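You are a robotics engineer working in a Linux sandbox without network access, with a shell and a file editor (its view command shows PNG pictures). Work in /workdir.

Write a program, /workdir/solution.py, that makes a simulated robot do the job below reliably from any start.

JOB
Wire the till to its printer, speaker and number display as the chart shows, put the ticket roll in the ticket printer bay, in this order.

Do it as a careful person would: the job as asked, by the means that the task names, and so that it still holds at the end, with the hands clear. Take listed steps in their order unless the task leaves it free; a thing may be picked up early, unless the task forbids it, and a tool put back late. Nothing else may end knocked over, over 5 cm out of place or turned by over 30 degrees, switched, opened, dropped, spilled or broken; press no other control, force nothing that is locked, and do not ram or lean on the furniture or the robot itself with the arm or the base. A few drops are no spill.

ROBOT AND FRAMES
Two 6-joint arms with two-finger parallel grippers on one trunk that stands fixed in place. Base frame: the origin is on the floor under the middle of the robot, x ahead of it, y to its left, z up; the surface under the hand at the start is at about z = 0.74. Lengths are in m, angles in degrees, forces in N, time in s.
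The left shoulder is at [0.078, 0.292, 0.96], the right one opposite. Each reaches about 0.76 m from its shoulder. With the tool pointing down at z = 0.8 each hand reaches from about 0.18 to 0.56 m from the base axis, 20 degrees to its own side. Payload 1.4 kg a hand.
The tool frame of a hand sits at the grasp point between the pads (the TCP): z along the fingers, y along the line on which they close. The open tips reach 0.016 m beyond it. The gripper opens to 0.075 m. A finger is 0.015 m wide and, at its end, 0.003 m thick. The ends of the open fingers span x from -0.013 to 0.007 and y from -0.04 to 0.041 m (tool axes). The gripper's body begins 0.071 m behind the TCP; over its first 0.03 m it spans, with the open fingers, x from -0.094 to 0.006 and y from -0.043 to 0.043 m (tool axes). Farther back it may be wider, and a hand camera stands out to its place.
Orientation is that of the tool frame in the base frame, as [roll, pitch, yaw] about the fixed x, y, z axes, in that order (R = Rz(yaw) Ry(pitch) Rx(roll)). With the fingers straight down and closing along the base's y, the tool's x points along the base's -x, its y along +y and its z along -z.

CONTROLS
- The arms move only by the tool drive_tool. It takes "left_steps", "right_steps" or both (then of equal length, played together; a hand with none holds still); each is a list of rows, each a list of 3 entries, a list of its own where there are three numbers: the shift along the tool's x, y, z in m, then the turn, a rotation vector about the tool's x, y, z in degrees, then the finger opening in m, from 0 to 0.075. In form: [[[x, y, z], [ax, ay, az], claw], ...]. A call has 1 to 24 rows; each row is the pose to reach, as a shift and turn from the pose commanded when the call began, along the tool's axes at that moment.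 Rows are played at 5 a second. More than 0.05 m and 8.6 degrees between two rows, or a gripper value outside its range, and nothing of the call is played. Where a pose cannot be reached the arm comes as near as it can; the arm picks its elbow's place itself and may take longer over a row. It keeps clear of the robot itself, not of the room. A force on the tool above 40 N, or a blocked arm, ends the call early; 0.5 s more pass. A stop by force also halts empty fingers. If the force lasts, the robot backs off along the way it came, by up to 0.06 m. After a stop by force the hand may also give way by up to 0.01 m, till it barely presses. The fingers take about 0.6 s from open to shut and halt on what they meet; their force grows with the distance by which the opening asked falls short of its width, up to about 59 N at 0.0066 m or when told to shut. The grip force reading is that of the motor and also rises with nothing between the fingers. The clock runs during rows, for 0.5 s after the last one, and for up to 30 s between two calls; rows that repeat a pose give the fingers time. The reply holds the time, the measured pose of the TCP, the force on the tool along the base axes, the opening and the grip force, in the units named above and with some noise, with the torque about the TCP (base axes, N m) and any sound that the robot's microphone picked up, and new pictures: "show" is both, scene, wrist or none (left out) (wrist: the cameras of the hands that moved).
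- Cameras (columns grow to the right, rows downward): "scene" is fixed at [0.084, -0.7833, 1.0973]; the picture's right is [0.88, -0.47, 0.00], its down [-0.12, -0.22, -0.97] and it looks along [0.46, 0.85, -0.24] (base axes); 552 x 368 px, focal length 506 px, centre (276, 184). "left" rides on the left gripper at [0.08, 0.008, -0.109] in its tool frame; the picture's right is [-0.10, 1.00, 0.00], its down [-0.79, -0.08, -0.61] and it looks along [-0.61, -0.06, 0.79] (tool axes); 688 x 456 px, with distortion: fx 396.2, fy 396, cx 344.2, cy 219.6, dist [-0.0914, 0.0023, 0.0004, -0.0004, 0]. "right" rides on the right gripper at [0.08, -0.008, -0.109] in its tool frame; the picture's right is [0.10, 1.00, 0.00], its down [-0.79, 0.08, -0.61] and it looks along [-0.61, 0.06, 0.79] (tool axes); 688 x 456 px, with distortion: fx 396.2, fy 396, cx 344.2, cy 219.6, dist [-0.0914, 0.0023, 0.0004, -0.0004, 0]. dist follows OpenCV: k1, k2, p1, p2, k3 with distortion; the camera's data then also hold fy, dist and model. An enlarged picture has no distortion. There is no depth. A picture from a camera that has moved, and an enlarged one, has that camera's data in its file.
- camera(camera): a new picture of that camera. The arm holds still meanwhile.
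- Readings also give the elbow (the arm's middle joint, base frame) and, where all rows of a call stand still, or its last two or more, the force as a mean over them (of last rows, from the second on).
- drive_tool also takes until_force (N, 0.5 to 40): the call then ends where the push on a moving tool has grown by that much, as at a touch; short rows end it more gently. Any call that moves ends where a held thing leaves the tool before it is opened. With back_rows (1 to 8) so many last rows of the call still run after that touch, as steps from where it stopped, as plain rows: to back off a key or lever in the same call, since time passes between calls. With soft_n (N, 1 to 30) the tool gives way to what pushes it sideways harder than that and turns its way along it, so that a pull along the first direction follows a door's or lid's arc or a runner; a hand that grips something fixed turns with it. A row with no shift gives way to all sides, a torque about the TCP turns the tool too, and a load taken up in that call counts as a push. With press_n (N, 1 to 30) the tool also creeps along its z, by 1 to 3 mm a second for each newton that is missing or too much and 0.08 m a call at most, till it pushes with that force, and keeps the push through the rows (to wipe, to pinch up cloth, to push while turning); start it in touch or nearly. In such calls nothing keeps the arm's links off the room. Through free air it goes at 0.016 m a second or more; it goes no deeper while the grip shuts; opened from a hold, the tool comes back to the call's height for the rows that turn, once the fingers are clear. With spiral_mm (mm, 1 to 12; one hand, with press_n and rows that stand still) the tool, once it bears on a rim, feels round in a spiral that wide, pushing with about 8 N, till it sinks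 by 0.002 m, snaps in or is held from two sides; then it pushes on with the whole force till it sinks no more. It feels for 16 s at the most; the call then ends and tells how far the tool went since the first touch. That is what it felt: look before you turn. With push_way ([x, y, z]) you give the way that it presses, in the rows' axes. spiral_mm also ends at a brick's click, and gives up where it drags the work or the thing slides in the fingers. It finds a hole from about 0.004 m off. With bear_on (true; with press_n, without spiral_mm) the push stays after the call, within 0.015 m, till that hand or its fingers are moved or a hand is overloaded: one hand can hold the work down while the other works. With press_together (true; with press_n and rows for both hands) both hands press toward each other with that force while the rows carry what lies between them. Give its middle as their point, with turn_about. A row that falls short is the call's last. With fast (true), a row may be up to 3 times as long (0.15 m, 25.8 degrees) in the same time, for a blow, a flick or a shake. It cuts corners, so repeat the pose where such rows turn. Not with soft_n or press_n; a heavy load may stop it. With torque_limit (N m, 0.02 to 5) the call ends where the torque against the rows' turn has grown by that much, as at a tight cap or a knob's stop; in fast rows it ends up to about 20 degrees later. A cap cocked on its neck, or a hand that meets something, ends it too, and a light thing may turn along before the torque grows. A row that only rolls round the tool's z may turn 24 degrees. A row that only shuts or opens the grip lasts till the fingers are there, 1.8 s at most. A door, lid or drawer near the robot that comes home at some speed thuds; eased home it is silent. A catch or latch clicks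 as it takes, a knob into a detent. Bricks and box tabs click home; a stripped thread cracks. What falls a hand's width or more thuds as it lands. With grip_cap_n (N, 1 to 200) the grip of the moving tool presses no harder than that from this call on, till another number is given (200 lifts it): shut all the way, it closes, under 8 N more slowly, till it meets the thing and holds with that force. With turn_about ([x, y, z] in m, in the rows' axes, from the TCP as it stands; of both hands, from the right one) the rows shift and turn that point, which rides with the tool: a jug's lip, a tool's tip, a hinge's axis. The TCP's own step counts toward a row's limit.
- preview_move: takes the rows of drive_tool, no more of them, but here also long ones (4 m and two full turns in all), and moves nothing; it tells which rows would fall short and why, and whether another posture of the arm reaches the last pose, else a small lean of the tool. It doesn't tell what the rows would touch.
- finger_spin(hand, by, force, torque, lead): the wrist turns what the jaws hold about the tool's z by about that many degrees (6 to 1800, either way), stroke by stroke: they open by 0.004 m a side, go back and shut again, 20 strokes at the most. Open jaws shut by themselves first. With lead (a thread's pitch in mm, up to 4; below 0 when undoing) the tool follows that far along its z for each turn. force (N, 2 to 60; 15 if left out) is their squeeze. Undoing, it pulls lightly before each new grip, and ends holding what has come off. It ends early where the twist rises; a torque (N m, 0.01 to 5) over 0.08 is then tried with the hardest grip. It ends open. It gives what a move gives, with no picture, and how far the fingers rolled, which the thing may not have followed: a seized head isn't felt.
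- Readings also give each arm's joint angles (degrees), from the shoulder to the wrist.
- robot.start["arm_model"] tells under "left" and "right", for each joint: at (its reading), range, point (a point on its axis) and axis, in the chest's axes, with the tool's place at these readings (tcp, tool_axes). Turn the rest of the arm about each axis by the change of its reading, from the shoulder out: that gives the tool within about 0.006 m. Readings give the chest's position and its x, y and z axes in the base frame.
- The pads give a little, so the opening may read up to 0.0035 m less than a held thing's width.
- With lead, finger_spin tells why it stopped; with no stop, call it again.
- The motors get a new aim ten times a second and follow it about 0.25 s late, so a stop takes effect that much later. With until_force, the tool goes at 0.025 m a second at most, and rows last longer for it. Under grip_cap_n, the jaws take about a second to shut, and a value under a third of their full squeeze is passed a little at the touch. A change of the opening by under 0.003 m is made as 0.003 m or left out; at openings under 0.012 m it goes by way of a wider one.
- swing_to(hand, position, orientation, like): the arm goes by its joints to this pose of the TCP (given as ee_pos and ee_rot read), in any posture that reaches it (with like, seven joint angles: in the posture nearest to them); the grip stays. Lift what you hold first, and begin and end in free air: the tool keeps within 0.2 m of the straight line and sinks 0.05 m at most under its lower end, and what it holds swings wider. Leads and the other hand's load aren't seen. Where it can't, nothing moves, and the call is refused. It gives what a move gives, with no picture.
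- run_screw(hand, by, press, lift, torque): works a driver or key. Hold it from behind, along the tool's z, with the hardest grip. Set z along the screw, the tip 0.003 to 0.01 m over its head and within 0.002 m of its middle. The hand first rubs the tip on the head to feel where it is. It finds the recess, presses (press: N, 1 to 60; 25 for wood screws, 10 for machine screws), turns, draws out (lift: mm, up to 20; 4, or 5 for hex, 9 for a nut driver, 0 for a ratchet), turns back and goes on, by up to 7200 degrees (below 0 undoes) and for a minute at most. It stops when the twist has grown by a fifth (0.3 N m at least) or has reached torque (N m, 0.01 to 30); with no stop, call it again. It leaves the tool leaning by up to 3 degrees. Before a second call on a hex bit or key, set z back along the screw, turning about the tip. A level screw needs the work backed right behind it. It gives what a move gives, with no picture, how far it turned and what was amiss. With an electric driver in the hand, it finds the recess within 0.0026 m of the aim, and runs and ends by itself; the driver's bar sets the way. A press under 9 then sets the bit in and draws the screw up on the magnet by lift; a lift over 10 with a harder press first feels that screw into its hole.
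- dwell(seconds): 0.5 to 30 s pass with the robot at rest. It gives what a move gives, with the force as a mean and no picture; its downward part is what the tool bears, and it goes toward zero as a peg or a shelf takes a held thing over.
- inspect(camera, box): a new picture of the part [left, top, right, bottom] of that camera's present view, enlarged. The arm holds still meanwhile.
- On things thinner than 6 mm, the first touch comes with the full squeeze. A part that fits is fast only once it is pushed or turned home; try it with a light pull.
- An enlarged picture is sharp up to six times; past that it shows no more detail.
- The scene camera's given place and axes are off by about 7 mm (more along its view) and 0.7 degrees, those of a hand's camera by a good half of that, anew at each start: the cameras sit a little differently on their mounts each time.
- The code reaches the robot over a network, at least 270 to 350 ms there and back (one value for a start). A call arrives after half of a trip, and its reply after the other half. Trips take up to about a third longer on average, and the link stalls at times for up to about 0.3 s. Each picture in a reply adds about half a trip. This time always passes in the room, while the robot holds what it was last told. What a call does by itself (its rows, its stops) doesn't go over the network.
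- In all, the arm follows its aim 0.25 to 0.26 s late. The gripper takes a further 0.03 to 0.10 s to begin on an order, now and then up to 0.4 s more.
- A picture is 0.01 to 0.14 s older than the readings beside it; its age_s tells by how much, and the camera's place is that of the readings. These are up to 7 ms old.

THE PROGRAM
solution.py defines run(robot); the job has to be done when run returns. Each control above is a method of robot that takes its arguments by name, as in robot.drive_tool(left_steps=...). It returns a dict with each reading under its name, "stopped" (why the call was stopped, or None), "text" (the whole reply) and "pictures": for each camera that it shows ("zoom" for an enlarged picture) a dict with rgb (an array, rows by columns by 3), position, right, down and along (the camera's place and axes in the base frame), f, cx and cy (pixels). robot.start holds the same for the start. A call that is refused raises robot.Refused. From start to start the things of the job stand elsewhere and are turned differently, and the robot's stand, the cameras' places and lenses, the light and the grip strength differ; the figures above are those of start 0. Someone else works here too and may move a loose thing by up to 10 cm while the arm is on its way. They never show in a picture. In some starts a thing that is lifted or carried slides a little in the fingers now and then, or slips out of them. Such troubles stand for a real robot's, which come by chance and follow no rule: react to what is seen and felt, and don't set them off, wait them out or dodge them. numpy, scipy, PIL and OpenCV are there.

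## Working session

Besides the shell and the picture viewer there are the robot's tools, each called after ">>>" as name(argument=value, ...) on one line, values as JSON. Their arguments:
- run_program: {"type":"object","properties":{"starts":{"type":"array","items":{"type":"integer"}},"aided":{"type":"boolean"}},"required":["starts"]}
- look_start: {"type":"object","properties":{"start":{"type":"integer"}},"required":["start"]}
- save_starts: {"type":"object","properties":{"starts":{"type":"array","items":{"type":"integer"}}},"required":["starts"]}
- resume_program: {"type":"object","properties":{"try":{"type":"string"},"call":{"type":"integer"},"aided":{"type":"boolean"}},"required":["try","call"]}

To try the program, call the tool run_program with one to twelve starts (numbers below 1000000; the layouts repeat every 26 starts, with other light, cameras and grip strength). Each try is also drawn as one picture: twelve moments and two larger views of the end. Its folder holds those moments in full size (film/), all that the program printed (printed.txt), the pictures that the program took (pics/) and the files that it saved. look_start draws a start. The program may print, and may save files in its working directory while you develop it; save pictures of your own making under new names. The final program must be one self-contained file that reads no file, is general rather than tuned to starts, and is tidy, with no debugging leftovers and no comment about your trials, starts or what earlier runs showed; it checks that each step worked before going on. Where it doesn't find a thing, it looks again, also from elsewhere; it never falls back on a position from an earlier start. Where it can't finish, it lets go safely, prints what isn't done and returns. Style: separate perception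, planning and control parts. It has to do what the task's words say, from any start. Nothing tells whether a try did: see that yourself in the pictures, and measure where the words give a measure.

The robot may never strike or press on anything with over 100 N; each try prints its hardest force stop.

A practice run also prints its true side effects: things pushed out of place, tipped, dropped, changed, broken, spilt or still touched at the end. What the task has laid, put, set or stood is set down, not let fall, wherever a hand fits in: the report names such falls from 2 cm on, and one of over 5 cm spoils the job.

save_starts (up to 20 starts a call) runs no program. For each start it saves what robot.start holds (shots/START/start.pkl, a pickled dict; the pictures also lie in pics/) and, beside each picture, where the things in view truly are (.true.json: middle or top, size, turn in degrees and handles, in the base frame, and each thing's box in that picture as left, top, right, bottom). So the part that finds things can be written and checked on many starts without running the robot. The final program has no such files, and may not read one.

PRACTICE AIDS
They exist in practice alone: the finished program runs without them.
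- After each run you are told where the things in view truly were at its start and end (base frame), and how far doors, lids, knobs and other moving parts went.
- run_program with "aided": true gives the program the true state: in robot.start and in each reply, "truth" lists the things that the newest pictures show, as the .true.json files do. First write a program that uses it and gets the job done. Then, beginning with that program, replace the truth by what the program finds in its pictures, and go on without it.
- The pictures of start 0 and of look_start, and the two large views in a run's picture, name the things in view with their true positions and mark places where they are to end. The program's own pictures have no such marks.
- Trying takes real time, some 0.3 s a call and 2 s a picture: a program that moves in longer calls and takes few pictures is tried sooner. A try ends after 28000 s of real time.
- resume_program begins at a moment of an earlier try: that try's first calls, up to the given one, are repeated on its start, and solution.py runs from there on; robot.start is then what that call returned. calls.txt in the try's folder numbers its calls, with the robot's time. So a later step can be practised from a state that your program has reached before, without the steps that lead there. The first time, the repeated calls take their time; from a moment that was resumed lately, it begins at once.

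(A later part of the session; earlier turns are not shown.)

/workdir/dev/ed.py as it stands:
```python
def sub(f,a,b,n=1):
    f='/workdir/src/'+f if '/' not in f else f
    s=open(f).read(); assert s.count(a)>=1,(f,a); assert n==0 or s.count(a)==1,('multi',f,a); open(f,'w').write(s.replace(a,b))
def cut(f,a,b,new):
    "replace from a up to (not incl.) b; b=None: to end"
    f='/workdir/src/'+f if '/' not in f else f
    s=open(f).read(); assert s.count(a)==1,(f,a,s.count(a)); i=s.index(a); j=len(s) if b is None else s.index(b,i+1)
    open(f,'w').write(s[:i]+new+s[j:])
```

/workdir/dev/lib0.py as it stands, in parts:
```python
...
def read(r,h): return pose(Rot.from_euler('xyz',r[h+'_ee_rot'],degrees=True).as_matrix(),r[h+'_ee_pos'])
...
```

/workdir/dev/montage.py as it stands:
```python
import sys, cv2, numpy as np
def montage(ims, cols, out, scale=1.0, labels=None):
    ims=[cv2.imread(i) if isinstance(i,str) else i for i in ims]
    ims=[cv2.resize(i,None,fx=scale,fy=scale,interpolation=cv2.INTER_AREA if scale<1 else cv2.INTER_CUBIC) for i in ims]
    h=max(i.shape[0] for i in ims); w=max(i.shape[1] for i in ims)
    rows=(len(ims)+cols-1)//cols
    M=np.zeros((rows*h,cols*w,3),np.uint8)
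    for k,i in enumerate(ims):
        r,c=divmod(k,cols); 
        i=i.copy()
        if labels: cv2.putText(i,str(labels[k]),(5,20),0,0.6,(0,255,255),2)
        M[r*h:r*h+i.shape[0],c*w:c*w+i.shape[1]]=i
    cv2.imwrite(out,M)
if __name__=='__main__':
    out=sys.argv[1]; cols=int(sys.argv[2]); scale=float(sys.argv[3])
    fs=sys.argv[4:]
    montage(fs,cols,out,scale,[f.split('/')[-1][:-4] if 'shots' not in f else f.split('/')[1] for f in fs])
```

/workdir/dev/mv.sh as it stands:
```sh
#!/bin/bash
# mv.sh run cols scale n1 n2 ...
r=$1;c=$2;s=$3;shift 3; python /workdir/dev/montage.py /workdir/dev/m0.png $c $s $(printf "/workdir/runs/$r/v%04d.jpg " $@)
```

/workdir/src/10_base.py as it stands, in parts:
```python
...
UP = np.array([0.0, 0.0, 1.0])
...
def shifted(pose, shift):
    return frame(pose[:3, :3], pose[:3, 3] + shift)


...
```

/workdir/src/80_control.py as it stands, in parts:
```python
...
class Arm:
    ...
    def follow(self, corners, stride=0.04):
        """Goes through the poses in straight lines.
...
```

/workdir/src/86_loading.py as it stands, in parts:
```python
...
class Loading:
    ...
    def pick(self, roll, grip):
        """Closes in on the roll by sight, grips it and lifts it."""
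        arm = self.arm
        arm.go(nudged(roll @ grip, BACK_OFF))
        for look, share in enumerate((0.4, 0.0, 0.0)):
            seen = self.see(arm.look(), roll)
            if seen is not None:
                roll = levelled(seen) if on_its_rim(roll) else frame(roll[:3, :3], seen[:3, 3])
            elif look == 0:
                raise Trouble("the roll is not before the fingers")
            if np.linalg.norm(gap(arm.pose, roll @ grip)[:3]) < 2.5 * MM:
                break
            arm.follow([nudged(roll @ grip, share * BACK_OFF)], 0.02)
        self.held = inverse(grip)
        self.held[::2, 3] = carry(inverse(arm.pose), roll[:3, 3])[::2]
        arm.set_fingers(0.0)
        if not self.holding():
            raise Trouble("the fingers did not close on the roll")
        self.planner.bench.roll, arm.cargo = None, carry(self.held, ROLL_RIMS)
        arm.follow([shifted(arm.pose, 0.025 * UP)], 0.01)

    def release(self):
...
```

```bash
cd /workdir && ls runs/036_start97/v029* runs/036_start97/v030*; dev/mv.sh 036_start97 3 0.6 290 292 294 295 296 298
```

```text
runs/036_start97/v0290.jpg
runs/036_start97/v0292.jpg
runs/036_start97/v0294.jpg
runs/036_start97/v0299.jpg
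runs/036_start97/v0302.jpg
runs/036_start97/v0304.jpg[ WARN:0@0.026] global loadsave.cpp:275 findDecoder imread_('/workdir/runs/036_start97/v0295.jpg'): can't open/read file: check file path/integrity
[ WARN:0@0.026] global loadsave.cpp:275 findDecoder imread_('/workdir/runs/036_start97/v0296.jpg'): can't open/read file: check file path/integrity
[ WARN:0@0.026] global loadsave.cpp:275 findDecoder imread_('/workdir/runs/036_start97/v0298.jpg'): can't open/read file: check file path/integrity
Traceback (most recent call last):
  File "/workdir/dev/montage.py", line 17, in <module>
    montage(fs,cols,out,scale,[f.split('/')[-1][:-4] if 'shots' not in f else f.split('/')[1] for f in fs])
    ~~~~~~~^^^^^^^^^^^^^^^^^^^^^^^^^^^^^^^^^^^^^^^^^^^^^^^^^^^^^^^^^^^^^^^^^^^^^^^^^^^^^^^^^^^^^^^^^^^^^^^^
  File "/workdir/dev/montage.py", line 4, in montage
    ims=[cv2.resize(i,None,fx=scale,fy=scale,interpolation=cv2.INTER_AREA if scale<1 else cv2.INTER_CUBIC) for i in ims]
         ~~~~~~~~~~^^^^^^^^^^^^^^^^^^^^^^^^^^^^^^^^^^^^^^^^^^^^^^^^^^^^^^^^^^^^^^^^^^^^^^^^^^^^^^^^^^^^^^^
cv2.error: OpenCV(4.12.0) /io/opencv/modules/imgproc/src/resize.cpp:4208: error: (-215:Assertion failed) !ssize.empty() in function 'resize'
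```

```bash
cd /workdir && cat src/70_planning.py
```

```text
# ======================================================================================
# Planning
# ======================================================================================

PLUG_OPENING = 0.034
# Heights at which the hand waits over its grip and the roll over its seat, and the step back from the roll.
HOVER, OVER_BAY = 0.04, BAY_DEPTH + 0.012
BACK_OFF = np.array([0, 0, -0.05, 0, 0, 0])


@lru_cache(maxsize=None)
def hand_points(opening):
    """Points on the outside of the fingers, the gripper, the wrist and the camera, in the tool frame."""
    corners = np.array(FINGER_PROFILE)
    profile = np.vstack([np.linspace(a, b, 4, endpoint=False) for a, b in zip(corners, corners[1:])])
    thickness = np.interp(profile[:, 1], (-0.05, 0.016), (0.03, 0.003))
    fingers = [np.c_[profile[:, 0], side * (opening / 2 + outer * thickness), profile[:, 1]]
               for side in (-1, 1) for outer in (0, 1)]
    blocks = [np.array(list(itertools.product(*[np.linspace(*box[i:i + 2], 4) for i in (0, 2, 4)])))
              for box in HAND_BLOCKS]
    return np.vstack(fingers + blocks)


def plug_grip(tilt):
    """The hand in the frame of a plug that it holds by the back of the body, the fingertips low on its sides."""
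    axes = tool_axes(0, tilt)
    tip = finger_end(1, 0)[:4] @ axes.T
    nose = np.interp(tilt, (0, 45 * DEG), (10 * MM, 15.5 * MM))
    return frame(axes, (-nose - tip[:, 0].max(), 0, -3.3 * MM - tip[:, 2].min()))


def lead_grip(tilt):
    """The hand in a frame on a lying cable, with the fingertips on the table."""
    axes = tool_axes(0, tilt)
    tip = finger_end(1, 0)[:4] @ axes.T
    return frame(axes, (-tip[:, 0].mean(), 0, -2.5 * MM - tip[:, 2].min()))


def side_grip(tilt):
    """The hand in the frame of the roll, which it holds by the flat sides, just short of the core."""
    return frame(tool_axes(0, tilt)) @ frame(None, (-1 * MM, 0, -21 * MM))


def girth_grip(tilt):
    """The hand in the frame of the roll, which it holds across its girth."""
    return frame(tool_axes(np.pi / 2, tilt), (0, -0.01 * np.sin(tilt), 0)) @ frame(None, (4 * MM, 0, -3 * MM))


def from_both_ends(kind, middle=np.zeros(3)):
    """Grips of a kind at several tilts, then the same turned round about a point."""
    grips = [kind(tilt * DEG) for tilt in (15, 0, 30, -15, 45)]
    return grips + [frame(turn(UP * np.pi), 2 * middle) @ grip for grip in grips]


def best_first(choices):
    """The things of (cost, thing) pairs, the cheapest first."""
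    return [thing for _, thing in sorted(choices, key=lambda choice: choice[0])]


def between(start, end, stride=0.04, swing=7.5 * DEG):
    """Poses in even steps from start (left out) to end."""
    step = gap(start, end)
    count = int(max(np.linalg.norm(step[:3]) / stride, np.linalg.norm(step[3:]) / swing)) + 1
    return [nudged(start, step * k / count) for k in range(1, count + 1)]


def through(start, corners, stride=0.04, swing=7.5 * DEG):
    return [pose for a, b in zip([start, *corners], corners) for pose in between(a, b, stride, swing)]


@dataclass
class Bench:
    """What both hands know of the table: the filled ports, points on the leads, the roll and its holder."""
    filled: set = field(default_factory=set)
    clutter: dict = field(default_factory=dict)
    roll: np.ndarray = None
    holder: np.ndarray = None

    def lead_points(self, but=None):
        return np.vstack([np.full((1, 3), 9.0), *(points for lead, points in self.clutter.items() if lead != but)])


class Planner:
    """Judges poses and finds ways for one hand."""

    def __init__(self, bearings, bench):
        self.bearings, self.kinematics, self.bench = bearings, bearings.kinematics, bench

    def room(self, points):
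        """Distance of the points from the devices and from the other things that stand about."""
        things = [(self.bearings.socket(port), port.lead.box) for port in self.bench.filled]
        if self.bench.roll is not None:
            things.append((self.bench.roll, ROLL_BOX))
        others = [box_distance(carry(inverse(pose), points), box).min() for pose, box in things]
        return min([self.bearings.clearance(points).min(), *others])

    def hand_room(self, pose, opening):
        return self.room(carry(pose, hand_points(round(opening, 3))))

    def joints(self, pose, near=None):
        """The joint readings that bring the hand truly to the pose, or None."""
        errors = self.bearings.joint_errors()
        near = self.bearings.joints if near is None else near
        joints = self.kinematics.solve(inverse(self.bearings.slip) @ pose, near + errors)
        if joints is None or self.kinematics.room(joints - errors) < 0.5 * DEG:
            return None
        return joints - errors

    def azimuth(self, point):
        """The heading from the shoulder to a point."""
        return np.arctan2(*(point[:2] - self.kinematics.points[0, :2])[::-1])

    def reaches(self, pose):
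        """Whether the arm gets to the pose with some room left in each joint."""
        seed = np.r_[self.azimuth(pose[:3, 3]) * self.kinematics.axes[0, 2], np.radians([30, 100, 20, 90, 0])]
        joints = self.joints(pose, seed)
        return joints is not None and self.kinematics.room(joints) > 3 * DEG and joints[2] > 25 * DEG

    def path(self, poses):
        """The joint readings as the arm goes through the poses, or None if it cannot."""
        path = [self.bearings.joints]
        for pose in poses:
            path.append(self.joints(pose, path[-1]))
            if path[-1] is None or np.abs(path[-1] - path[-2]).max() > 40 * DEG:
                return None
        return path[1:]

    def routes(self, goal, outside):
        """Corner poses of free ways to the goal for a hand with these outside points, the shortest first."""
        start = self.bearings.tool()

        def margins(pose):
            points = carry(pose, outside)
            return np.array([self.room(points), points[:, 2].min() - TABLE_Z])

        if margins(goal)[0] <= 0:
            return
        needed = np.minimum(0.02, np.minimum(margins(start), margins(goal)) - 2 * MM)
        back, low = -self.bearings.device("till")[:3, 0], min(start[2, 3], goal[2, 3])
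        detours = itertools.product((0.0, 0.03, 0.06, 0.1, 0.16, 0.22), (0.0, 0.03, 0.07, -0.05, -0.1))
        for lift, retreat in sorted(detours, key=np.linalg.norm):
            vias = [shifted(end, back * retreat + UP * max(low + lift - end[2, 3], 0)) for end in (start, goal)]
            corners = [via for via, end in zip(vias, (start, goal)) if not np.allclose(via, end)] + [goal]
            if all((margins(pose) > needed).all() for pose in through(start, corners, 0.015)) \
                    and self.path(through(start, corners)):
                yield corners

    def views(self, target, distance, headings=()):
        """Poses that show a point in the part of the picture that the fingers leave free."""
        row = heading_of(self.bearings.device("till"))
        for tilt, heading in itertools.product((10, -8, 25, -22, 38), (*headings, row, self.azimuth(target))):
            axes = tool_axes(heading, tilt * DEG)
            pose = frame(axes, target - axes @ (CAMERA_AT + distance * FREE_SIGHT))
            if self.hand_room(pose, OPEN) > 0.02 and self.reaches(pose) \
                    and not self.bearings.hides(carry(pose, CAMERA_AT), target):
                yield pose

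    def face_views(self, port, back, height, tilt, side=0.0):
        """Poses that show a socket's label between the open fingers."""
        foot = self.bearings.socket(port) @ frame(None, (0, side, 0))
        foot[2, 3] = TABLE_Z
        for more, swing, nearer in itertools.product((0, 18 * DEG), (0, 25, -25, 45, -45), (0, 0.03)):
            pose = foot @ frame(turn(UP * swing * DEG)) @ frame(tool_axes(0, tilt + more), (nearer - back, 0, height))
            if self.hand_room(pose, OPEN) > 0.012 and self.reaches(pose):
                yield pose

    def plugging_tilts(self, port):
        """The tilts with which the hand can bring a plug right home in the port, the handiest first."""
        socket = self.bearings.socket(port)
        for tilt in np.array([44, 40, 36, 48, 52]) * DEG:
            home = socket @ plug_grip(tilt)
            if self.hand_room(home, port.lead.width) > 8 * MM and self.reaches(home) \
                    and self.reaches(shifted(home, -0.035 * socket[:3, 0])):
                yield tilt

    def can_grasp(self, pose):
        return (self.hand_room(pose, PLUG_OPENING) > 8 * MM and self.reaches(pose)
                and self.reaches(shifted(pose, HOVER * UP)))

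    def can_take_roll(self, pose):
        return (carry(pose, hand_points(OPEN))[:, 2].min() > TABLE_Z + 6 * MM and self.hand_room(pose, OPEN) > 4 * MM
                and self.reaches(pose) and self.reaches(nudged(pose, BACK_OFF)))

    def roll_grips(self, roll, kind):
        """Grips of a kind on the roll, those with room to spare and an easy posture first."""
        grips = []
        for half_turn, tilt in itertools.product((0, np.pi), np.array([20, 5, 35, -10, 50, 55, 60, -25]) * DEG):
            grip = frame(turn(UP * half_turn)) @ kind(tilt)
            pose = roll @ grip
            if self.can_take_roll(pose):
                skew = wrapped(np.arctan2(-pose[0, 1], pose[1, 1]) - self.azimuth(roll[:3, 3]))
                grips.append((abs(skew) + abs(tilt - 20 * DEG) - 100 * min(self.hand_room(pose, OPEN), 0.015), grip))
        return best_first(grips)

    def roll_spots(self):
        """Poses in which to stand the roll on a free part of the table, the freest first."""
        printer, spots = self.bearings.device("printer"), []
        for back, side in itertools.product((0.1, 0.15, 0.2), (0.06, 0.11, 0.16, 0.21)):
            place = carry(printer, (-back, side, ROLL_RADIUS))
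            free = min(np.linalg.norm((self.bench.lead_points() - place)[:, :2], axis=1).min(),
                       np.linalg.norm(self.bench.holder[:3, 3] - place) - 0.04)
            reach = np.linalg.norm((place - self.kinematics.points[0])[:2])
            for skew in np.array([0, 40, -40, 65, -65, 90, -90, 180, 140, -140, 115, -115]) * DEG:
                spot = level_frame(*place[:2], self.azimuth(place) + skew, place[2])
                spots.append((abs(np.sin(skew)) + 15 * abs(reach - 0.4) - 100 * min(free, 0.055), spot))
        return best_first(spots)

    def loading_tilts(self):
        """The tilts with which the hand can lower the roll into the bay."""
        for tilt in np.array([25, 35, 45, 55, 62]) * DEG:
            pose = self.bearings.seat() @ side_grip(tilt)
            if self.reaches(pose) and self.reaches(shifted(pose, (OVER_BAY + 0.005) * UP)):
                yield tilt

    def staging_spots(self, port, tail):
        """Poses in which to lay a plug before its port, with so much cable running straight back from it.

        Those straight ahead and clear of the other leads come first. None draws the cable taut.
        """
        lead, socket = port.lead, self.bearings.socket(port)
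        socket[2, 3] = TABLE_Z + lead.height / 2
        anchors = [carry(self.bearings.socket(other), (-lead.length - 0.02, 0, 0))
                   for other in self.bench.filled if other.lead == lead]
        others, box, spots = self.bench.lead_points(but=lead), (lead.box[0] - 0.03, *lead.box[1:]), []
        for back, side, swing in itertools.product((0.07, 0.1, 0.13, 0.17), (0, 0.03, -0.03, 0.06, -0.06),
                                                   (0, 30, -30, 70, -70)):
            spot = socket @ frame(turn(UP * swing * DEG), (-back, side, 0))
            spans = [np.linalg.norm(carry(spot, (-lead.length - tail, 0, 0)) - anchor) for anchor in anchors]
            if sum(spans) + tail + 0.035 < lead.cable:
                free = box_distance(carry(inverse(spot), others), box).min()
                spots.append((back + abs(side) + abs(swing) / 200 - 12 * min(free, 0.02), spot))
        return best_first(spots)

    def cable_holds(self, lead, course):
        """The places of a cable's course that lie clear of the other leads, the best to draw it by first."""
        others = self.bench.lead_points(but=lead)
        holds = [(np.linalg.norm(others - place[:3, 3], axis=1).min(), distance, place) for distance, place in course]
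        return best_first((distance - 4 * min(free, 0.03), (distance, place)) for free, distance, place in holds
                          if free > 0.016)

    def parkings(self):
        """Poses high up beside the shoulder, out of the other arm's way."""
        shoulder = self.kinematics.points[0]
        for height, swing, reach in itertools.product((0.25, 0.21), (25, 45, 10), (0.28, 0.34)):
            heading = np.sign(shoulder[1]) * swing * DEG
            pose = frame(tool_axes(heading, 15 * DEG), carry(level_frame(*shoulder[:2], heading), (reach, 0, height)))
            if self.reaches(pose):
                yield pose
```

```bash
cd /workdir && cat src/80_control.py; cat src/55_roll.py
```

```text
# ======================================================================================
# Control: one arm
# ======================================================================================

class Trouble(Exception):
    """A step did not work."""


class Hopeless(Trouble):
    """A step is not worth trying again with the same hand."""


class Stalled(Trouble):
    """The arm has come to rest short of its command."""


# N m for each radian by which a joint trails its command.
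STIFFNESS = np.array([300.0, 300.0, 300.0, 13.0, 13.0, 13.0])


class Arm:
    """Moves one hand, in true poses, and looks through its camera."""

    def __init__(self, robot, hand, row, bench):
        self.robot, self.hand = robot, hand
        self.kinematics = Kinematics(robot.start, hand)
        self.bearings = Bearings(self.kinematics, row)
        self.planner = Planner(self.bearings, bench)
        self.opening, self.cargo, self.reply, self.sounds = OPEN, np.zeros((0, 3)), None, ""
        self.note(robot.start)
        self.aim, self.moves_since_stop = self.bearings.read, np.inf
        self.lens = self.take_in(robot.start["pictures"][hand])
        self.lens_on_tool = inverse(self.bearings.read) @ self.lens.read_pose

    def call(self, control, **arguments):
        try:
            return getattr(self.robot, control)(**arguments)
        except self.robot.Refused as refusal:
            raise Trouble(f"the robot refused: {refusal}") from refusal

    def note(self, reply):
        self.reply = reply
        axes = Rotation.from_euler("xyz", self.reading("ee_rot"), degrees=True).as_matrix()
        joints = np.radians(self.reading("joint angles"))[self.kinematics.moving]
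        self.bearings.note_reading(frame(axes, self.reading("ee_pos")), joints)

    def reading(self, name):
        return self.reply[f"{self.hand}_{name}"]

    @property
    def pose(self):
        return self.bearings.tool()

    def rows(self, aims):
        steps = [gap(self.aim, aim) for aim in aims]
        return {f"{self.hand}_steps": [[s[:3].tolist(), np.degrees(s[3:]).tolist(), self.opening] for s in steps]}

    def aim_for(self, joints):
        return self.bearings.slip @ self.kinematics.chain(joints)[0]

    def lag(self):
        """How far each joint trails its command."""
        joints = self.kinematics.solve(inverse(self.bearings.slip) @ self.aim, self.bearings.joints)
        return np.zeros(6) if joints is None else joints - self.bearings.joints

    def strained(self):
        """Whether the hand is farther from its command than friction accounts for."""
        return np.linalg.norm(gap(self.bearings.read, self.aim) * (1, 1, 1, 0.2, 0.2, 0.2)) > 8 * MM

    def play(self, aims, **options):
        """Commands these poses, as they would read, one a row."""
        aims, self.sounds = through(self.aim, aims, 0.048, 8.3 * DEG), ""
        for first in range(0, len(aims), 24):
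            part = aims[first:first + 24]
            self.note(self.call("drive_tool", **self.rows(part), **options))
            self.aim = part[-1]
            self.sounds += " ".join(line for line in self.reply["text"].splitlines() if line.startswith("heard"))
            hitch = self.reply["stopped"] or ("it fell short" if "out of reach" in self.reply["text"] else None)
            if hitch:
                self.note(self.call("dwell", seconds=1.0))
                self.aim, self.moves_since_stop = self.bearings.read, 0
                kind = Stalled if "blocked" in hitch or not self.reply["stopped"] else Trouble
                raise kind(f"the {self.hand} arm did not get there: {hitch}")

    def follow(self, corners, stride=0.04):
        """Goes through the poses in straight lines.

        A stop leaves the robot's own command known only roughly; it is averaged from where the next moves end.
        """
        path = self.planner.path(through(self.pose, corners, stride))
        if path is None:
            raise Trouble(f"the {self.hand} arm cannot reach")
        lag = 0.0 if self.strained() else 0.5 * self.lag()
        self.play([self.aim_for(joints + lag) for joints in path + path[-1:]])
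        self.moves_since_stop += 1
        self.aim = nudged(self.aim, gap(self.aim, self.bearings.read) / self.moves_since_stop)

    def ease_down(self, pose):
        """Goes down to a pose at the table, so slowly at the last that a touch stays gentle."""
        self.follow([shifted(pose, height * MM * UP) for height in (8, 6, 4, 2, 0)], 0.012)

    def way_to(self, goal, then=()):
        """Corner poses of a free way to the goal from which the arm can go on through further poses; or None."""
        outside = np.vstack([hand_points(round(self.reading("width"), 3)), self.cargo])
        for corners in itertools.islice(self.planner.routes(goal, outside), 3):
            path = self.planner.path(through(self.pose, [*corners, *then]))
            if path is None:
                continue
            picked = np.unique(np.linspace(0, len(path) - 1, 16).round().astype(int))
            verdict = self.call("preview_move", **self.rows([self.aim_for(path[i]) for i in picked]))["text"]
            if "fall short" not in verdict:
                return corners
            if "no clear posture" in verdict:
                break
        return None

    def go(self, goal, stride=0.04):
        corners = self.way_to(goal)
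        if corners is None:
            raise Trouble(f"no free way for the {self.hand} hand")
        self.follow(corners, stride)

    def go_to_any(self, goals):
        """Goes to the first of the poses that has a free way. Tells whether there was one."""
        corners = next(filter(None, map(self.way_to, itertools.islice(goals, 8))), None)
        if corners:
            self.follow(corners)
        return bool(corners)

    def press(self, pose, point, force):
        """Goes to the pose, bearing with a force (base axes) at a point of the hand.

        The joints are springs, so each is commanded beyond its place by as much as its share of the
        force bends it. The hand then keeps its place and its tilt while it pushes.
        """
        joints = self.planner.joints(pose)
        if joints is None:
            raise Trouble(f"the {self.hand} arm cannot reach")
        force = force @ pose[:3, :3]
        bent = joints + np.r_[force, np.cross(point, force)] @ self.kinematics.motion(joints)[1] / STIFFNESS
        ramp = np.linspace(self.bearings.joints + self.lag(), bent, 5)[1:]
        with suppress(Stalled):
            self.play([self.aim_for(each) for each in (*ramp, bent)])

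    def park(self):
        goals = list(self.planner.parkings())
        if all(np.linalg.norm(goal[:3, 3] - self.pose[:3, 3]) > 0.04 for goal in goals) and not self.go_to_any(goals):
            raise Trouble(f"the {self.hand} hand has no way to its resting place")

    def set_fingers(self, opening):
        if opening != self.opening:
            self.opening = opening
            with suppress(Stalled):
                self.play([self.aim] * 3)

    def look(self):
        """A picture from the hand's camera, taken again if the hand had not yet come to rest."""
        for _ in range(3):
            before = self.bearings.read
            self.play([self.aim], show="wrist")
            if np.linalg.norm(gap(before, self.bearings.read)[:3]) < 1.5 * MM:
                break
        return self.take_in(self.reply["pictures"][self.hand])

    def look_closely(self, point, times=3.0):
        """An enlarged picture round a point."""
        half = self.lens.size / times / 2
        pixel = self.lens.pixels(point, self.bearings.mounted(self.lens_on_tool))
        middle = np.clip(pixel, half, self.lens.size - half)
        box = np.round(np.r_[middle - half, middle + half]).astype(int).tolist()
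        return self.take_in(self.call("inspect", camera=self.hand, box=box)["pictures"]["zoom"])

    def look_at(self, target, distance, headings=()):
        """A picture of a place on the table, or None if the hand cannot get a view of it."""
        if not self.go_to_any(self.planner.views(target, distance, headings)):
            return None
        self.set_fingers(OPEN)
        return self.look()

    def makes_out(self, port, *station):
        """Whether the hand gets to such a view of a port and sees the marks of its device there."""
        return self.go_to_any(self.planner.face_views(port, *station)) \
            and sum(mark[0] == port.device for mark in self.look().marks) >= 5

    def study(self, port):
        """Measures where a port's device stands, from close by."""
        device, bearings = port.device, self.bearings
        self.set_fingers(OPEN)
        for side in (0, 0, 0.04, -0.04, 0.09, -0.09):
            known = device in bearings.studied or self.makes_out(port, 0.14, 0.1, 10 * DEG, side)
            if (known or device in bearings.found) and self.makes_out(port, 0.1, 0.07, 35 * DEG, side / 4):
                bearings.studied.add(device)
                return self.find_fingertips()
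            bearings.forget(device)
        raise Trouble(f"the {self.hand} hand cannot make out the {device}")

    def find_fingertips(self):
        """Makes sure that the camera has seen both fingertips, by holding them before the light till."""
        for height, lead in itertools.product((0.09, 0.1), LEADS):
            if len(self.bearings.tips_seen) < 2 \
                    and self.go_to_any(self.planner.face_views(Port("till", lead), 0.09, height, 35 * DEG)):
                self.look()

    def survey(self, lead, target, distance, headings=()):
        """The loose ends of a lead that show in a view of a place. Also notes where all the leads lie."""
        picture, bench = self.look_at(target, distance, headings), self.planner.bench
        if picture is None:
            return []
        bench.clutter = {each: lead_points(picture, each) for each in LEADS}
        return loose_ends(picture, lead, self.bearings, bench.filled)

    def take_in(self, data):
        picture = Picture(data)
        picture.marks = self.bearings.observe(picture, self.reading("width"))
        return picture


# ======================================================================================
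# Perception: the ticket roll
# ======================================================================================

STANDING_Z = TABLE_Z + ROLL_RADIUS + 3 * MM
# How far the roll may be from the pose in which it is sought: three shifts and three turns.
ROLL_SPREAD = np.array([0.02, 0.02, 3 * MM, 2 * DEG, 0.01 * DEG, 25 * DEG])
FALLEN_SPREAD = np.array([0.01, 0.01, 0.01, 10 * DEG, 0.01 * DEG, 10 * DEG])
HELD_ROLL_SPREAD = np.array([6 * MM, 0.5 * MM, 6 * MM, 0.3 * DEG, 0.01 * DEG, 0.3 * DEG])


def whiteness(picture, bearings):
    """Each pixel's weakest colour, as a multiple of that of the table."""
    rgb = cv2.GaussianBlur(picture.rgb, (0, 0), 0.7) + 1
    pixels = np.mgrid[0:picture.size[0]:16, 0:picture.size[1] // 3:8].reshape(2, -1).T
    points = picture.on_level(pixels, TABLE_Z)
    bare = (box_distance(carry(inverse(bearings.device("printer")), points), TABLE_TOP) < 0) \
        & ~bearings.hides(picture.pose[:3, 3], points)
    columns, rows = (pixels[bare] if bare.sum() > 40 else pixels).T
    return (rgb / np.median(rgb[rows, columns], axis=0)).min(axis=2)


def roll_outline(picture, pose):
    """Points and normals along the roll's edges: its outline, and the rim and core of the side that shows."""
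    eye = carry(inverse(pose), picture.pose[:3, 3])
    points, normals = hull_outline(ROLL_RIMS, eye, 0.0, 2 * MM)
    if abs(eye[1]) - ROLL_WIDTH / 2 < 0.2 * np.linalg.norm(eye):
        return points, normals
    side = np.array([0, np.sign(eye[1]), 0])
    ring = np.insert(disc_outline(0, 0, 2, 72), 1, 0, axis=1)
    rim, core = ring[ring @ unit(eye * (1, 0, 1)) > 0.35], ring[::4]
    on_side = np.vstack([rim * ROLL_RADIUS, core * ROLL_CORE]) + side * ROLL_WIDTH / 2
    along = np.cross(np.vstack([rim, core]), side)
    across = unit(np.cross(along, on_side - eye))
    across *= -np.sign(np.sum(across * np.vstack([rim, core]), axis=1))[:, None]
    return np.vstack([points, on_side]), np.vstack([normals, across])


def place_roll(picture, white, pose):
    """Shifts the roll on its level to where its edges best meet the picture's. Gives that pose and a score."""
    points, normals = roll_outline(picture, pose)
    shifts = np.array(list(itertools.product(*[np.arange(-24, 25, 3) * MM] * 2, [0])))
    inner, outer = (picture.sample(white, picture.pixels(carry(pose, points + normals * step) + shifts[:, None]))
                    for step in (-2 * MM, 2 * MM))
    scores = np.clip((inner - outer) / 0.25, -0.5, 1).mean(axis=1)
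    return shifted(pose, shifts[scores.argmax()]), scores.max()


def bright_edges(picture, white, pixels, ways, reach):
    offsets, clear, inner, _ = seek_edges(picture, white, pixels, ways, reach, 0.1)
    return offsets, clear & (inner > 0.6)


def any_edges(picture, white, pixels, ways, reach):
    """Edges with the brighter side on either hand, as in the hand's shadow the roll can be the darker."""
    (down, falls, high, low), (up, rises, top, bottom) = (
        seek_edges(picture, sign * np.log(white), pixels, ways, reach, 0.09) for sign in (1, -1))
    falls &= ~rises | (high - low > 0.5 * (top - bottom))
    return np.where(falls, down, up), falls | rises


def roll_frame(middle, heading, lean=0.0):
    """The frame of a roll whose axis leans so far from the level."""
    return frame(turn(UP * heading) @ turn([lean, 0, 0]), middle)


def on_its_rim(roll):
    return abs(roll[2, 1]) < np.sin(10 * DEG)


def upright(roll):
    """The same roll, its frame spun so that z is uppermost, and levelled if it stands on its rim."""
    lean = 0.0 if on_its_rim(roll) else np.arcsin(np.clip(roll[2, 1], -1, 1))
    return roll_frame(roll[:3, 3], np.arctan2(-roll[0, 1], roll[1, 1]), lean)


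def white_lumps(picture, white, level):
    """The middles of the white patches that, at this height, would be about as large as the roll."""
    mask = ndimage.binary_fill_holes(white > 1.25)
    inside = cv2.distanceTransform(np.pad(mask, 1).astype(np.uint8), cv2.DIST_L2, 5)[1:-1, 1:-1]
    labels, count = ndimage.label((inside > 8) & (inside > 0.85 * ndimage.maximum_filter(inside, 31)))
    for row, column in ndimage.center_of_mass(inside, labels, np.arange(1, count + 1)):
        middle = picture.on_level((column, row), level)
        depth = (middle - picture.pose[:3, 3]) @ picture.pose[:3, 2]
        if 0.012 < inside[int(row), int(column)] * depth / picture.focal[0] < 0.04 and depth < 0.65:
            yield middle


def likely_rolls(picture, white, poses, count):
    places = sorted((place_roll(picture, white, pose) for pose in poses), key=lambda place: -place[1])
    return [pose for pose, score in places[:count] if score > 0.3]


def lumps_on_table(picture, white, bearings):
    """The middles of what might be the roll on the table."""
    to_printer, eye = inverse(bearings.device("printer")), picture.pose[:3, 3]
    return [middle for middle in white_lumps(picture, white, STANDING_Z)
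            if box_distance(carry(to_printer, middle), TABLE_TOP) < 0.05 and not bearings.hides(eye, middle)]


def roll_on_table(picture, bearings):
    """The pose of the roll where it stands on its rim, on the table or its holder, or lies on its side; or None."""
    def fit(pose, spread):
        return fit_outline(picture, partial(roll_outline, picture), partial(bright_edges, picture, white), pose,
                           spread, np.geomspace(4 * MM, 1.2 * MM, 5))

    white, fits = whiteness(picture, bearings), []
    for middle in lumps_on_table(picture, white, bearings):
        standing = [roll_frame(middle, heading) for heading in np.arange(0, 180, 12) * DEG]
        lying = [roll_frame(middle - 0.008 * UP, 0, np.pi / 2)]
        fits += [fit(pose, ROLL_SPREAD) for pose in likely_rolls(picture, white, standing, 3)]
        fits += [fit(pose, FALLEN_SPREAD) for pose in likely_rolls(picture, white, lying, 1)]
    fits = [(pose, share) for pose, share in fits if share > 0.66 and abs(pose[2, 3] - STANDING_Z) < 0.035]
    return upright(max(fits, key=lambda fit: fit[1])[0]) if fits else None


def roll_near(picture, bearings, opening, guesses, spread):
    """The roll's pose if it is seen close to one of these, else None. It may be partly hidden."""
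    eye, to_tool = picture.pose[:3, 3], inverse(bearings.tool())

    def outline(placed):
        points, normals = roll_outline(picture, placed)
        spots = carry(placed, points)
        free = (picture.holds(picture.pixels(spots), margin=4) & ~bearings.hides(eye, spots)
                & past_fingers(carry(to_tool, spots), carry(to_tool, eye), opening, 0.0))
        return (points[free], normals[free]) if free.sum() > 30 else (points, normals)

    edges = partial(any_edges, picture, whiteness(picture, bearings))
    fits = [fit_outline(picture, outline, edges, guess, spread, np.geomspace(reach, 1.2 * MM, 5))
            for guess in guesses for reach in (8 * MM, 4 * MM)]
    pose, share = max(fits, key=lambda fit: fit[1], default=(None, 0))
    return pose if share > 0.62 else None


def held_roll(picture, bearings, opening, middle):
    """The middle of the roll in the fingers, in the tool frame, sought round the last known one; or None."""
    tool = bearings.tool()
    for slides in ([(0, 0, 0)], itertools.product((-9, 0, 9), [0], (-6, 3, 12, 21))):
        guesses = [tool @ frame(None, middle + np.multiply(slide, MM)) for slide in slides]
        roll = roll_near(picture, bearings, opening, guesses, HELD_ROLL_SPREAD)
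        if roll is not None:
            return carry(inverse(tool), roll[:3, 3]) * (1, 0, 1)
    return None


def roll_on_printer(picture, bearings):
    """The pose of the roll where it has come to rest in the bay or on the printer, however it lies; or None."""
    white, seat, guesses = whiteness(picture, bearings), bearings.seat(), []
    for middle in white_lumps(picture, white, seat[2, 3] + 0.012):
        if np.linalg.norm(middle - seat[:3, 3]) < 0.07:
            turns = itertools.product(np.arange(0, 360, 20) * DEG, np.array([0, 25, 50, 80]) * DEG)
            guesses += [seat, *likely_rolls(picture, white, [roll_frame(middle, *each) for each in turns], 5)]
    roll = roll_near(picture, bearings, OPEN, guesses, FALLEN_SPREAD)
    return None if roll is None else upright(roll)


def is_seated(roll, bearings):
    """Whether a roll in this pose stands on its rim in the bay."""
    seat = bearings.seat()
    return np.linalg.norm(roll[:3, 3] - seat[:3, 3]) < 0.012 and abs(roll[:3, 1] @ seat[:3, 1]) > np.cos(13 * DEG)
```

```bash
cd /workdir && cat src/40_world.py
```

```text
# ======================================================================================
# Perception: where the devices and the hands truly are
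# ======================================================================================

def match_fingertip(picture, tool, side, opening, reach):
    """Seeks a finger's end against a lighter ground; gives its tip in the tool frame and its pixel."""
    corners = finger_end(side, opening)
    outline = picture.pixels(carry(tool, corners))
    tip = corners[:4].mean(axis=0)
    expected = picture.pixels(carry(tool, tip))
    scale = picture.focal[0] * MM / np.linalg.norm(tip - CAMERA_AT)
    low, size = np.round(expected - np.array([8, 4]) * scale), np.round(np.array([16, 13]) * scale).astype(int)
    model = np.ones(size[::-1] * 4, np.float32)
    hull = cv2.convexHull(np.round((((outline - low) + 0.5) * 4 - 0.5) * 16).astype(np.int32))
    cv2.fillConvexPoly(model, hull, 0.0, shift=4)
    model = cv2.GaussianBlur(cv2.resize(model, tuple(size.tolist()), interpolation=cv2.INTER_AREA), (0, 0), 0.7)
    pad = int(reach * scale)
    grid = np.stack(np.meshgrid(*[np.arange(-pad, n + pad) for n in size]), axis=-1) + low
    found = peak(cv2.matchTemplate(picture.sample(picture.rgb.max(axis=2), grid), model, cv2.TM_CCOEFF_NORMED))
    if found is None or found[1] < 0.9:
        return None
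    return tip, expected + found[0] - pad


def yellowness(picture):
    """How yellow each pixel is, with the colour cast taken out, and how bright against the whole picture."""
    rgb = cv2.GaussianBlur(picture.rgb, (0, 0), 1.5) + 1
    cast = np.median(rgb / rgb.mean(axis=2, keepdims=True), axis=(0, 1))
    rgb = rgb / cast
    brightness = rgb.max(axis=2)
    return (rgb[..., :2].min(axis=2) - rgb[..., 2]) / (brightness + 10), brightness / np.median(brightness)


def find_row(pictures):
    """Rough pose of the row of devices: where the cream, yellow and black boxes fit the colours best."""
    maps = []
    for picture in pictures:
        yellow, bright = yellowness(picture)
        cream, gold, dark = (yellow > 0.13) & (yellow < 0.47), yellow >= 0.47, (bright < 0.62) & (yellow < 0.13)
        grey = ~(cream | gold | dark)
        black = 0.5 * dark - 0.7 * grey
        looks = {"till": 1.0 * cream - grey, "speaker": 2.0 * gold - grey, "printer": black, "display": black}
        maps.append({d: cv2.GaussianBlur(m.astype(np.float32), (0, 0), 3) for d, m in looks.items()})
    inner = {}
    for device, boxes in SOLIDS.items():
        box = np.add(boxes[0], np.tile([0.012, -0.012], 3))
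        counts = (4, 4, 2) if device == "till" else (2, 2, 3)
        lines = [np.linspace(box[2 * i], box[2 * i + 1], n) for i, n in enumerate(counts)]
        inner[device] = np.array(list(itertools.product(*lines))) + (0, ROW[device], 0)

    def best(xs, ys, headings):
        places = np.array([(x, y, 0) for x in xs for y in ys])
        results = []
        for heading in headings:
            score = np.zeros(len(places))
            for (picture, looks), device in itertools.product(zip(pictures, maps), DEVICES):
                points = places[:, None] + carry(level_frame(0, 0, heading), inner[device])
                pixels = picture.pixels(points)
                seen = picture.holds(pixels) & ((points - picture.pose[:3, 3]) @ picture.pose[:3, 2] > 0.05)
                score += (picture.sample(looks[device], pixels) * seen).sum(axis=1)
            results.append((score.max(), *places[score.argmax(), :2], heading))
        return max(results)

    _, x, y, heading = best(np.arange(0.2, 0.8, 0.025), np.arange(-0.6, 0.6, 0.025), np.arange(-72, 73, 8) * DEG)
    near = np.linspace(-1, 1, 9)
    _, x, y, heading = best(x + 0.03 * near, y + 0.03 * near, heading + 10 * DEG * near)
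    return level_frame(x, y, heading)


class Bearings:
    """One hand's estimate of where the devices stand, and of how it and its camera differ from their readings.

    An iterated Kalman filter over the devices' places, the joints' steady offsets, their play, which
    changes as the arm moves, and the error of the camera's mount. An offset of the first joint only
    turns all that this hand sees and does alike, so it is left at zero.
    """
    SPREADS = {"offset": np.array([0.01, 1.5, 1.5, 3.5, 1.5, 1.5]) * DEG,
               "play": np.array([0.28, 0.15, 0.15, 0.25, 0.25, 0.35]) * DEG,
               "mount": np.array([7 * MM, 5 * MM, 8 * MM, 0.5 * DEG, 0.5 * DEG, 0.5 * DEG]),
               **{device: np.array([0.03, 0.04, 8 * DEG]) for device in DEVICES}}

    def __init__(self, kinematics, row):
        self.kinematics, self.row = kinematics, row
        ends = np.cumsum([len(s) for s in self.SPREADS.values()])
        self.part = {name: np.arange(end - len(s), end) for (name, s), end in zip(self.SPREADS.items(), ends)}
        self.state = np.zeros(ends[-1])
        self.covariance = np.diag(np.concatenate(list(self.SPREADS.values())) ** 2)
        self.joints = self.read = self.slip = None
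        self.found, self.studied, self.tips_seen = set(), set(), set()
        for device in DEVICES:
            self.forget(device)

    def expect(self, device, pose):
        """Forgets what is known of a device, but for a rough place."""
        self.state[self.part[device]] = (*pose[:2, 3], heading_of(pose))
        self.blend(device, 0.0, self.SPREADS[device])
        self.found.discard(device)
        self.studied.discard(device)

    def forget(self, device):
        """Expects a device only in its rough place in the row, going by another one that has been found."""
        other = next((d for d in DEVICES[::-1] if d != device and d in self.found), None)
        row = self.row if other is None else self.device(other) @ frame(None, (0, -ROW[other], 0))
        self.expect(device, row @ frame(None, (0, ROW[device], 0)))

    def learn_from(self, other):
        for device in other.found - self.found:
            self.expect(device, other.device(device))

    def blend(self, name, keep, spread):
        """Keeps a share of what is known about a part of the state and adds fresh uncertainty."""
        part, keep = self.part[name], np.broadcast_to(keep, len(spread))
        self.covariance[part] *= keep[:, None]
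        self.covariance[:, part] *= keep
        self.covariance[part, part] += np.square(spread)

    def note_reading(self, read, joints):
        if self.joints is not None:
            keep = np.exp(-np.abs(joints - self.joints) / (0.5 * DEG))
            self.state[self.part["play"]] *= keep
            self.blend("play", keep, self.SPREADS["play"] * np.sqrt(1 - keep ** 2))
        self.read, self.joints = read, joints
        self.slip = read @ inverse(self.kinematics.chain(joints)[0])

    def device(self, name, state=None):
        return level_frame(*(self.state if state is None else state)[self.part[name]])

    def socket(self, port):
        """Frame at the mouth of a socket, x pointing into it."""
        area = FACES[port.device].sockets[port.lead.device]
        return self.device(port.device) @ frame(None, face_points(np.add(area[:2], area[2:]) / 2, SOCKET_PROUD))

    def seat(self):
        """The roll's pose in the printer's bay."""
        return self.device("printer") @ frame(None, ROLL_SEAT)

    def clearance(self, points):
        """Distance of each point from the nearest device; negative inside one."""
        distances = []
        for device, boxes in SOLIDS.items():
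            local = carry(inverse(self.device(device)), points)
            distances += [box_distance(local, box) for box in boxes]
        return np.min(distances, axis=0)

    def hides(self, eye, points):
        """Whether a device stands between the eye and each point."""
        return self.clearance(np.linspace(eye + 0 * points, points, 60)).min(axis=0) < 0

    def joint_errors(self, state=None):
        state = self.state if state is None else state
        return state[self.part["offset"]] + state[self.part["play"]]

    def tool(self, state=None):
        """Where the hand truly is."""
        return self.slip @ self.kinematics.chain(self.joints + self.joint_errors(state))[0]

    def mounted(self, on_tool, state=None):
        """Where a camera truly is that is said to sit thus on the tool."""
        state = self.state if state is None else state
        pivot = frame(None, CAMERA_AT)
        return self.tool(state) @ nudged(pivot, state[self.part["mount"]]) @ inverse(pivot) @ on_tool

    def camera(self, picture, state=None):
        return self.mounted(inverse(self.read) @ picture.read_pose, state)

    def solve(self, picture, sightings, noise, start):
        """The state and covariance that best explain sightings (owner, point, pixel), and who agrees."""
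        owners = np.array([s[0] for s in sightings])
        points, pixels = (np.array([s[i] for s in sightings]) for i in (1, 2))
        noise = np.where(owners == "tool", 2 * noise, noise)[:, None]
        active = np.concatenate([part for name, part in self.part.items() if name not in DEVICES or name in owners])
        state = start.copy()

        def misfit(values):
            trial = state.copy()
            trial[active] = values
            placed = np.empty_like(points)
            for owner in set(owners):
                pose = self.tool(trial) if owner == "tool" else self.device(owner, trial)
                placed[owners == owner] = carry(pose, points[owners == owner])
            return ((picture.pixels(placed, self.camera(picture, trial)) - pixels) / noise).ravel()

        prior = np.linalg.inv(self.covariance)
        for tolerance in (100, 30, 10, 4, 2.5, 2.5):
            error, slope = jacobian(misfit, state[active])
            distance = np.linalg.norm(error.reshape(-1, 2), axis=1)
            weight = np.repeat(1 / (1 + (distance / tolerance) ** 2) ** 2, 2)
            information, pull = prior.copy(), prior @ (state - self.state)
            information[np.ix_(active, active)] += slope.T @ (slope * weight[:, None])
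            pull[active] += slope.T @ (weight * error)
            state -= np.linalg.solve(information, pull)
        return state, np.linalg.inv(information), distance < 4

    def doubts(self, picture):
        """For each device, how far it may be from where this camera expects it."""
        def places(state):
            view = inverse(self.camera(picture, state))
            return np.concatenate([carry(view @ self.device(d, state), (0, 0, SOCKET_V * MM)) for d in DEVICES])

        slopes = np.split(jacobian(places, self.state)[1], len(DEVICES))
        return {d: np.sqrt(np.linalg.eigvalsh(s @ self.covariance @ s.T)[-1]) for d, s in zip(DEVICES, slopes)}

    def search(self, picture, device):
        """Sightings of a device's labels, sought widely and at several distances."""
        best = []
        for depth, twist in itertools.product(np.arange(-0.06, 0.061, 0.02), (-8 * DEG, 0, 8 * DEG)):
            pose = nudged(self.device(device), (depth, 0, 0, 0, 0, twist))
            found = [match_area(picture, device, pose, area, 60, 0.6) for area in FACES[device].landmarks]
            found = [f for f in found if f and f[2] > 0.66]
            best = max(best, found, key=lambda group: sum(f[2] - 0.5 for f in group))
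        return [(device, *f[:2]) for f in best]

    def sightings(self, picture, state, device, areas, reach, least_score, least_scale):
        pose = self.device(device, state)
        matches = [match_area(picture, device, pose, area, reach, least_scale) for area in areas]
        return [(device, *match[:2]) for match in matches if match and match[2] > least_score]

    def fingertips(self, picture, opening):
        if opening < OPEN - 0.5 * MM or not picture.lens.any():
            return []
        reaches = {side: 3 if side in self.tips_seen else 16 for side in (-1, 1)}
        tips = [match_fingertip(picture, self.tool(), side, OPEN, reach) for side, reach in reaches.items()]
        return [("tool", *tip) for tip in tips if tip]

    def observe(self, picture, opening):
        """Takes in a picture of the hand's camera and sets its pose. Gives the marks that it confirmed."""
        self.blend("till", 1.0, np.array([0.3 * MM, 0.3 * MM, 0.05 * DEG]))
        state = self.state
        picture.pose = self.camera(picture)
        noise = 0.25 if picture.lens.any() else 0.4
        tips, doubts, rough = self.fingertips(picture, opening), self.doubts(picture), []
        for device in DEVICES:
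            if doubts[device] < 6 * MM:
                rough += self.sightings(picture, state, device, FACES[device].landmarks, 16, 0.66, 0.6)
            elif picture.lens.any():
                rough += self.search(picture, device)
        sure = {device for device in DEVICES if doubts[device] < 2 * MM}
        if rough:
            state = self.solve(picture, tips + rough, 1.5 * picture.focal[0] / 400, state)[0]
        for reach, slack in ((3.4, 3), (1.6, 1)):
            picture.pose, seen = self.camera(picture, state), list(tips)
            for device in sure | {s[0] for s in rough}:
                letters = self.sightings(picture, state, device, FACES[device].letters, reach, 0.8, 1.1)
                if len(letters) >= 5 or device in sure:
                    seen += letters + self.sightings(picture, state, device, FACES[device].marks, reach, 0.8, 1.1)
            if not seen:
                picture.pose = self.camera(picture)
                return []
            state, covariance, agree = self.solve(picture, seen, noise * slack, state)
        self.state, self.covariance = state, (covariance + covariance.T) / 2
        picture.pose = self.camera(picture)
        seen = [s for s, ok in zip(seen, agree) if ok]
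        self.tips_seen |= {np.sign(s[1][1]) for s in seen if s[0] == "tool"}
        self.found |= {device for device in DEVICES if sum(s[0] == device for s in seen) >= 5}
        return [s for s in seen if s[0] != "tool"]

    def glimpse(self, picture, port, opening, reach):
        """Takes in what shows of a socket's label between the shut fingers. Tells whether it was made out."""
        device, pose, to_tool = port.device, self.device(port.device), inverse(self.tool())
        area = FACES[device].sockets[port.lead.device]
        places = (area[0] + area[2]) / 2 + np.arange(-20, 20, 0.5)
        rows = LABEL_V - 7, LABEL_V + 6.5
        free = [past_fingers(carry(to_tool @ pose, face_points(np.c_[places, np.full(len(places), v)])),
                             carry(to_tool, picture.pose[:3, 3]), opening, 0.7 * MM) for v in rows]
        places = places[free[0] & free[1]]
        if len(places) < 10:
            return False
        match = match_glimpse(picture, device, pose, (places[0], rows[0], places[-1], rows[1]), reach)
        if match is None or match[2] < 0.85:
            return False
        self.state, self.covariance, _ = self.solve(picture, [(device, *match[:2])], 0.5, self.state)
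        picture.pose = self.camera(picture)
        return True

    def read_bay(self, picture):
        """Takes in the word on the floor of the printer's bay. Tells whether it was made out."""
        self.blend("printer", 1.0, np.array([2 * MM, 2 * MM, 0.5 * DEG]))
        state = self.state
        for areas, reach in ((FACES["bay"].landmarks, 14), (FACES["bay"].letters, 2.5)):
            picture.pose, floor = self.camera(picture, state), self.device("printer", state) @ BAY_FLOOR
            matches = [match_area(picture, "bay", floor, area, reach) for area in areas]
            seen = [("printer", carry(BAY_FLOOR, match[0]), match[1]) for match in matches if match and match[2] > 0.7]
            if 2 * len(seen) <= len(areas):
                picture.pose = self.camera(picture)
                return False
            state, covariance, _ = self.solve(picture, seen, 0.4, state)
        self.state, self.covariance = state, (covariance + covariance.T) / 2
        picture.pose = self.camera(picture)
        return True
```

```bash
cd /workdir && python - <<'EOF'
exec(open('dev/ed.py').read())
sub('86_loading.py','''        """Closes in on the roll by sight, grips it and lifts it."""''','''        """Closes in on the roll by sight, grips it and lifts it so high that it clears its holder even if it slides."""''')
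sub('86_loading.py','''        arm.follow([shifted(arm.pose, 0.025 * UP)], 0.01)
''','''        lifts = [shifted(arm.pose, height * UP) for height in (0.06, 0.045, 0.03)]
        arm.follow([next(filter(self.planner.reaches, lifts), lifts[-1])], 0.01)
''')
EOF
cat dev/mkres.sh; ls dev; sed -n 280,300p runs/036_start97/calls.txt | cut -c1-120
```

```text
#!/bin/bash
# mkres.sh run call : builds solution.py that resumes the job from that call of the run (filled ports read from printed.txt)
cd /workdir
python - "$1" "$2" <<'P'
import sys,re,pickle,base64,zlib,cv2,numpy as np
run,call=sys.argv[1],int(sys.argv[2])
log=pickle.load(open(f'runs/{run}/log.pkl','rb'))
S=log[0];S={k:v for k,v in S.items() if k!='truth'}
S['pictures']={c:dict(d,rgb=cv2.imencode('.jpg',d['rgb'],[1,95])[1].tobytes()) for c,d in S['pictures'].items()}
def plain(o):
    if isinstance(o,dict): return {k:plain(v) for k,v in o.items()}
    if isinstance(o,np.ndarray): return o.tolist()
    return o
done=[(m[2],m[3]) for m in re.finditer(r'\[(\d+)\] Plugged the (\w+) lead into the (\w+)',open(f'runs/{run}/printed.txt').read()) if int(m[1])<=call]
open('dev/xres.py','w').write(f'''
import base64,zlib
_S=pickle.loads(zlib.decompress(base64.b64decode({base64.b64encode(zlib.compress(pickle.dumps(plain(S))))!r})))
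for d in _S['pictures'].values(): d['rgb']=cv2.imdecode(np.frombuffer(d['rgb'],np.uint8),1)
@hook(Job,'__init__')
def _(f,s,robot):
    now=robot.start;robot.start=_S;f(s,robot);robot.log[0]=_S
    r=robot.dwell(seconds=0.5)
    for a in s.arms:
        a.note(r);a.aim=a.bearings.read;a.moves_since_stop=0;a.opening=a.reading('width')
    s.bench.filled|={{Port(d,l) for c,d in {done!r} for l in LEADS if l.colour==c}}
''')
print(done)
P
dev/build.sh dev/logger.py dev/xres.py $3
P.pkl
ba.py
ba2.py
build.sh
c22.json
dbg.sh
ed.py
fing.py
glyph.py
kinfit.py
lib0.py
lint.py
logger.py
m0.png
m1.png
m2.png
mk_picks.py
mkres.sh
montage.py
mv.sh
picks.pkl
plugs.pkl
poses.pkl
replay.py
sfm.py
src.py
stats.py
stats2.py
stats3.py
steps.py
t_13.py
t_22.py
t_22b.py
t_62.py
t_88.py
t_88b.py
t_bay.py
t_bay2.py
t_depth.py
t_dims.py
t_ends.py
t_enter.py
t_enter2.py
t_final.py
t_hand.py
t_held.py
t_k.py
t_lag.py
t_lag2.py
t_lag3.py
t_lay.py
t_len.py
t_out.py
t_pick.py
t_plug.py
t_prev.py
t_pull.py
t_push.py
t_red.py
t_roll.py
t_roll2.py
t_roll3.py
t_roll4.py
t_row.py
t_seat.py
t_short.py
t_still.py
t_tips.py
t_tips2.py
t_track.py
t_way.py
t_world.py
tri.py
v1.py
v2.py
v3.py
v4.py
v5.py
wire.py
x0.pkl
x1.py
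x10.py
x2.py
x3.py
x4.py
x5.py
x6.py
x7.py
x9.py
xres.py
280 410.2 s drive_tool
281 411.3 s drive_tool
282 412.2 s preview_move
283 414.7 s drive_tool
284 415.2 s preview_move
285 416.9 s drive_tool
286 417.9 s drive_tool
287 419.0 s preview_move
288 419.4 s preview_move
289 421.1 s drive_tool
290 422.2 s drive_tool
291 424.2 s drive_tool
292 425.4 s drive_tool
293 427.4 s drive_tool
294 428.5 s drive_tool
295 430.9 s drive_tool
296 432.6 s drive_tool
297 433.1 s preview_move
298 438.5 s drive_tool
299 439.6 s drive_tool
300 442.7 s drive_tool
```

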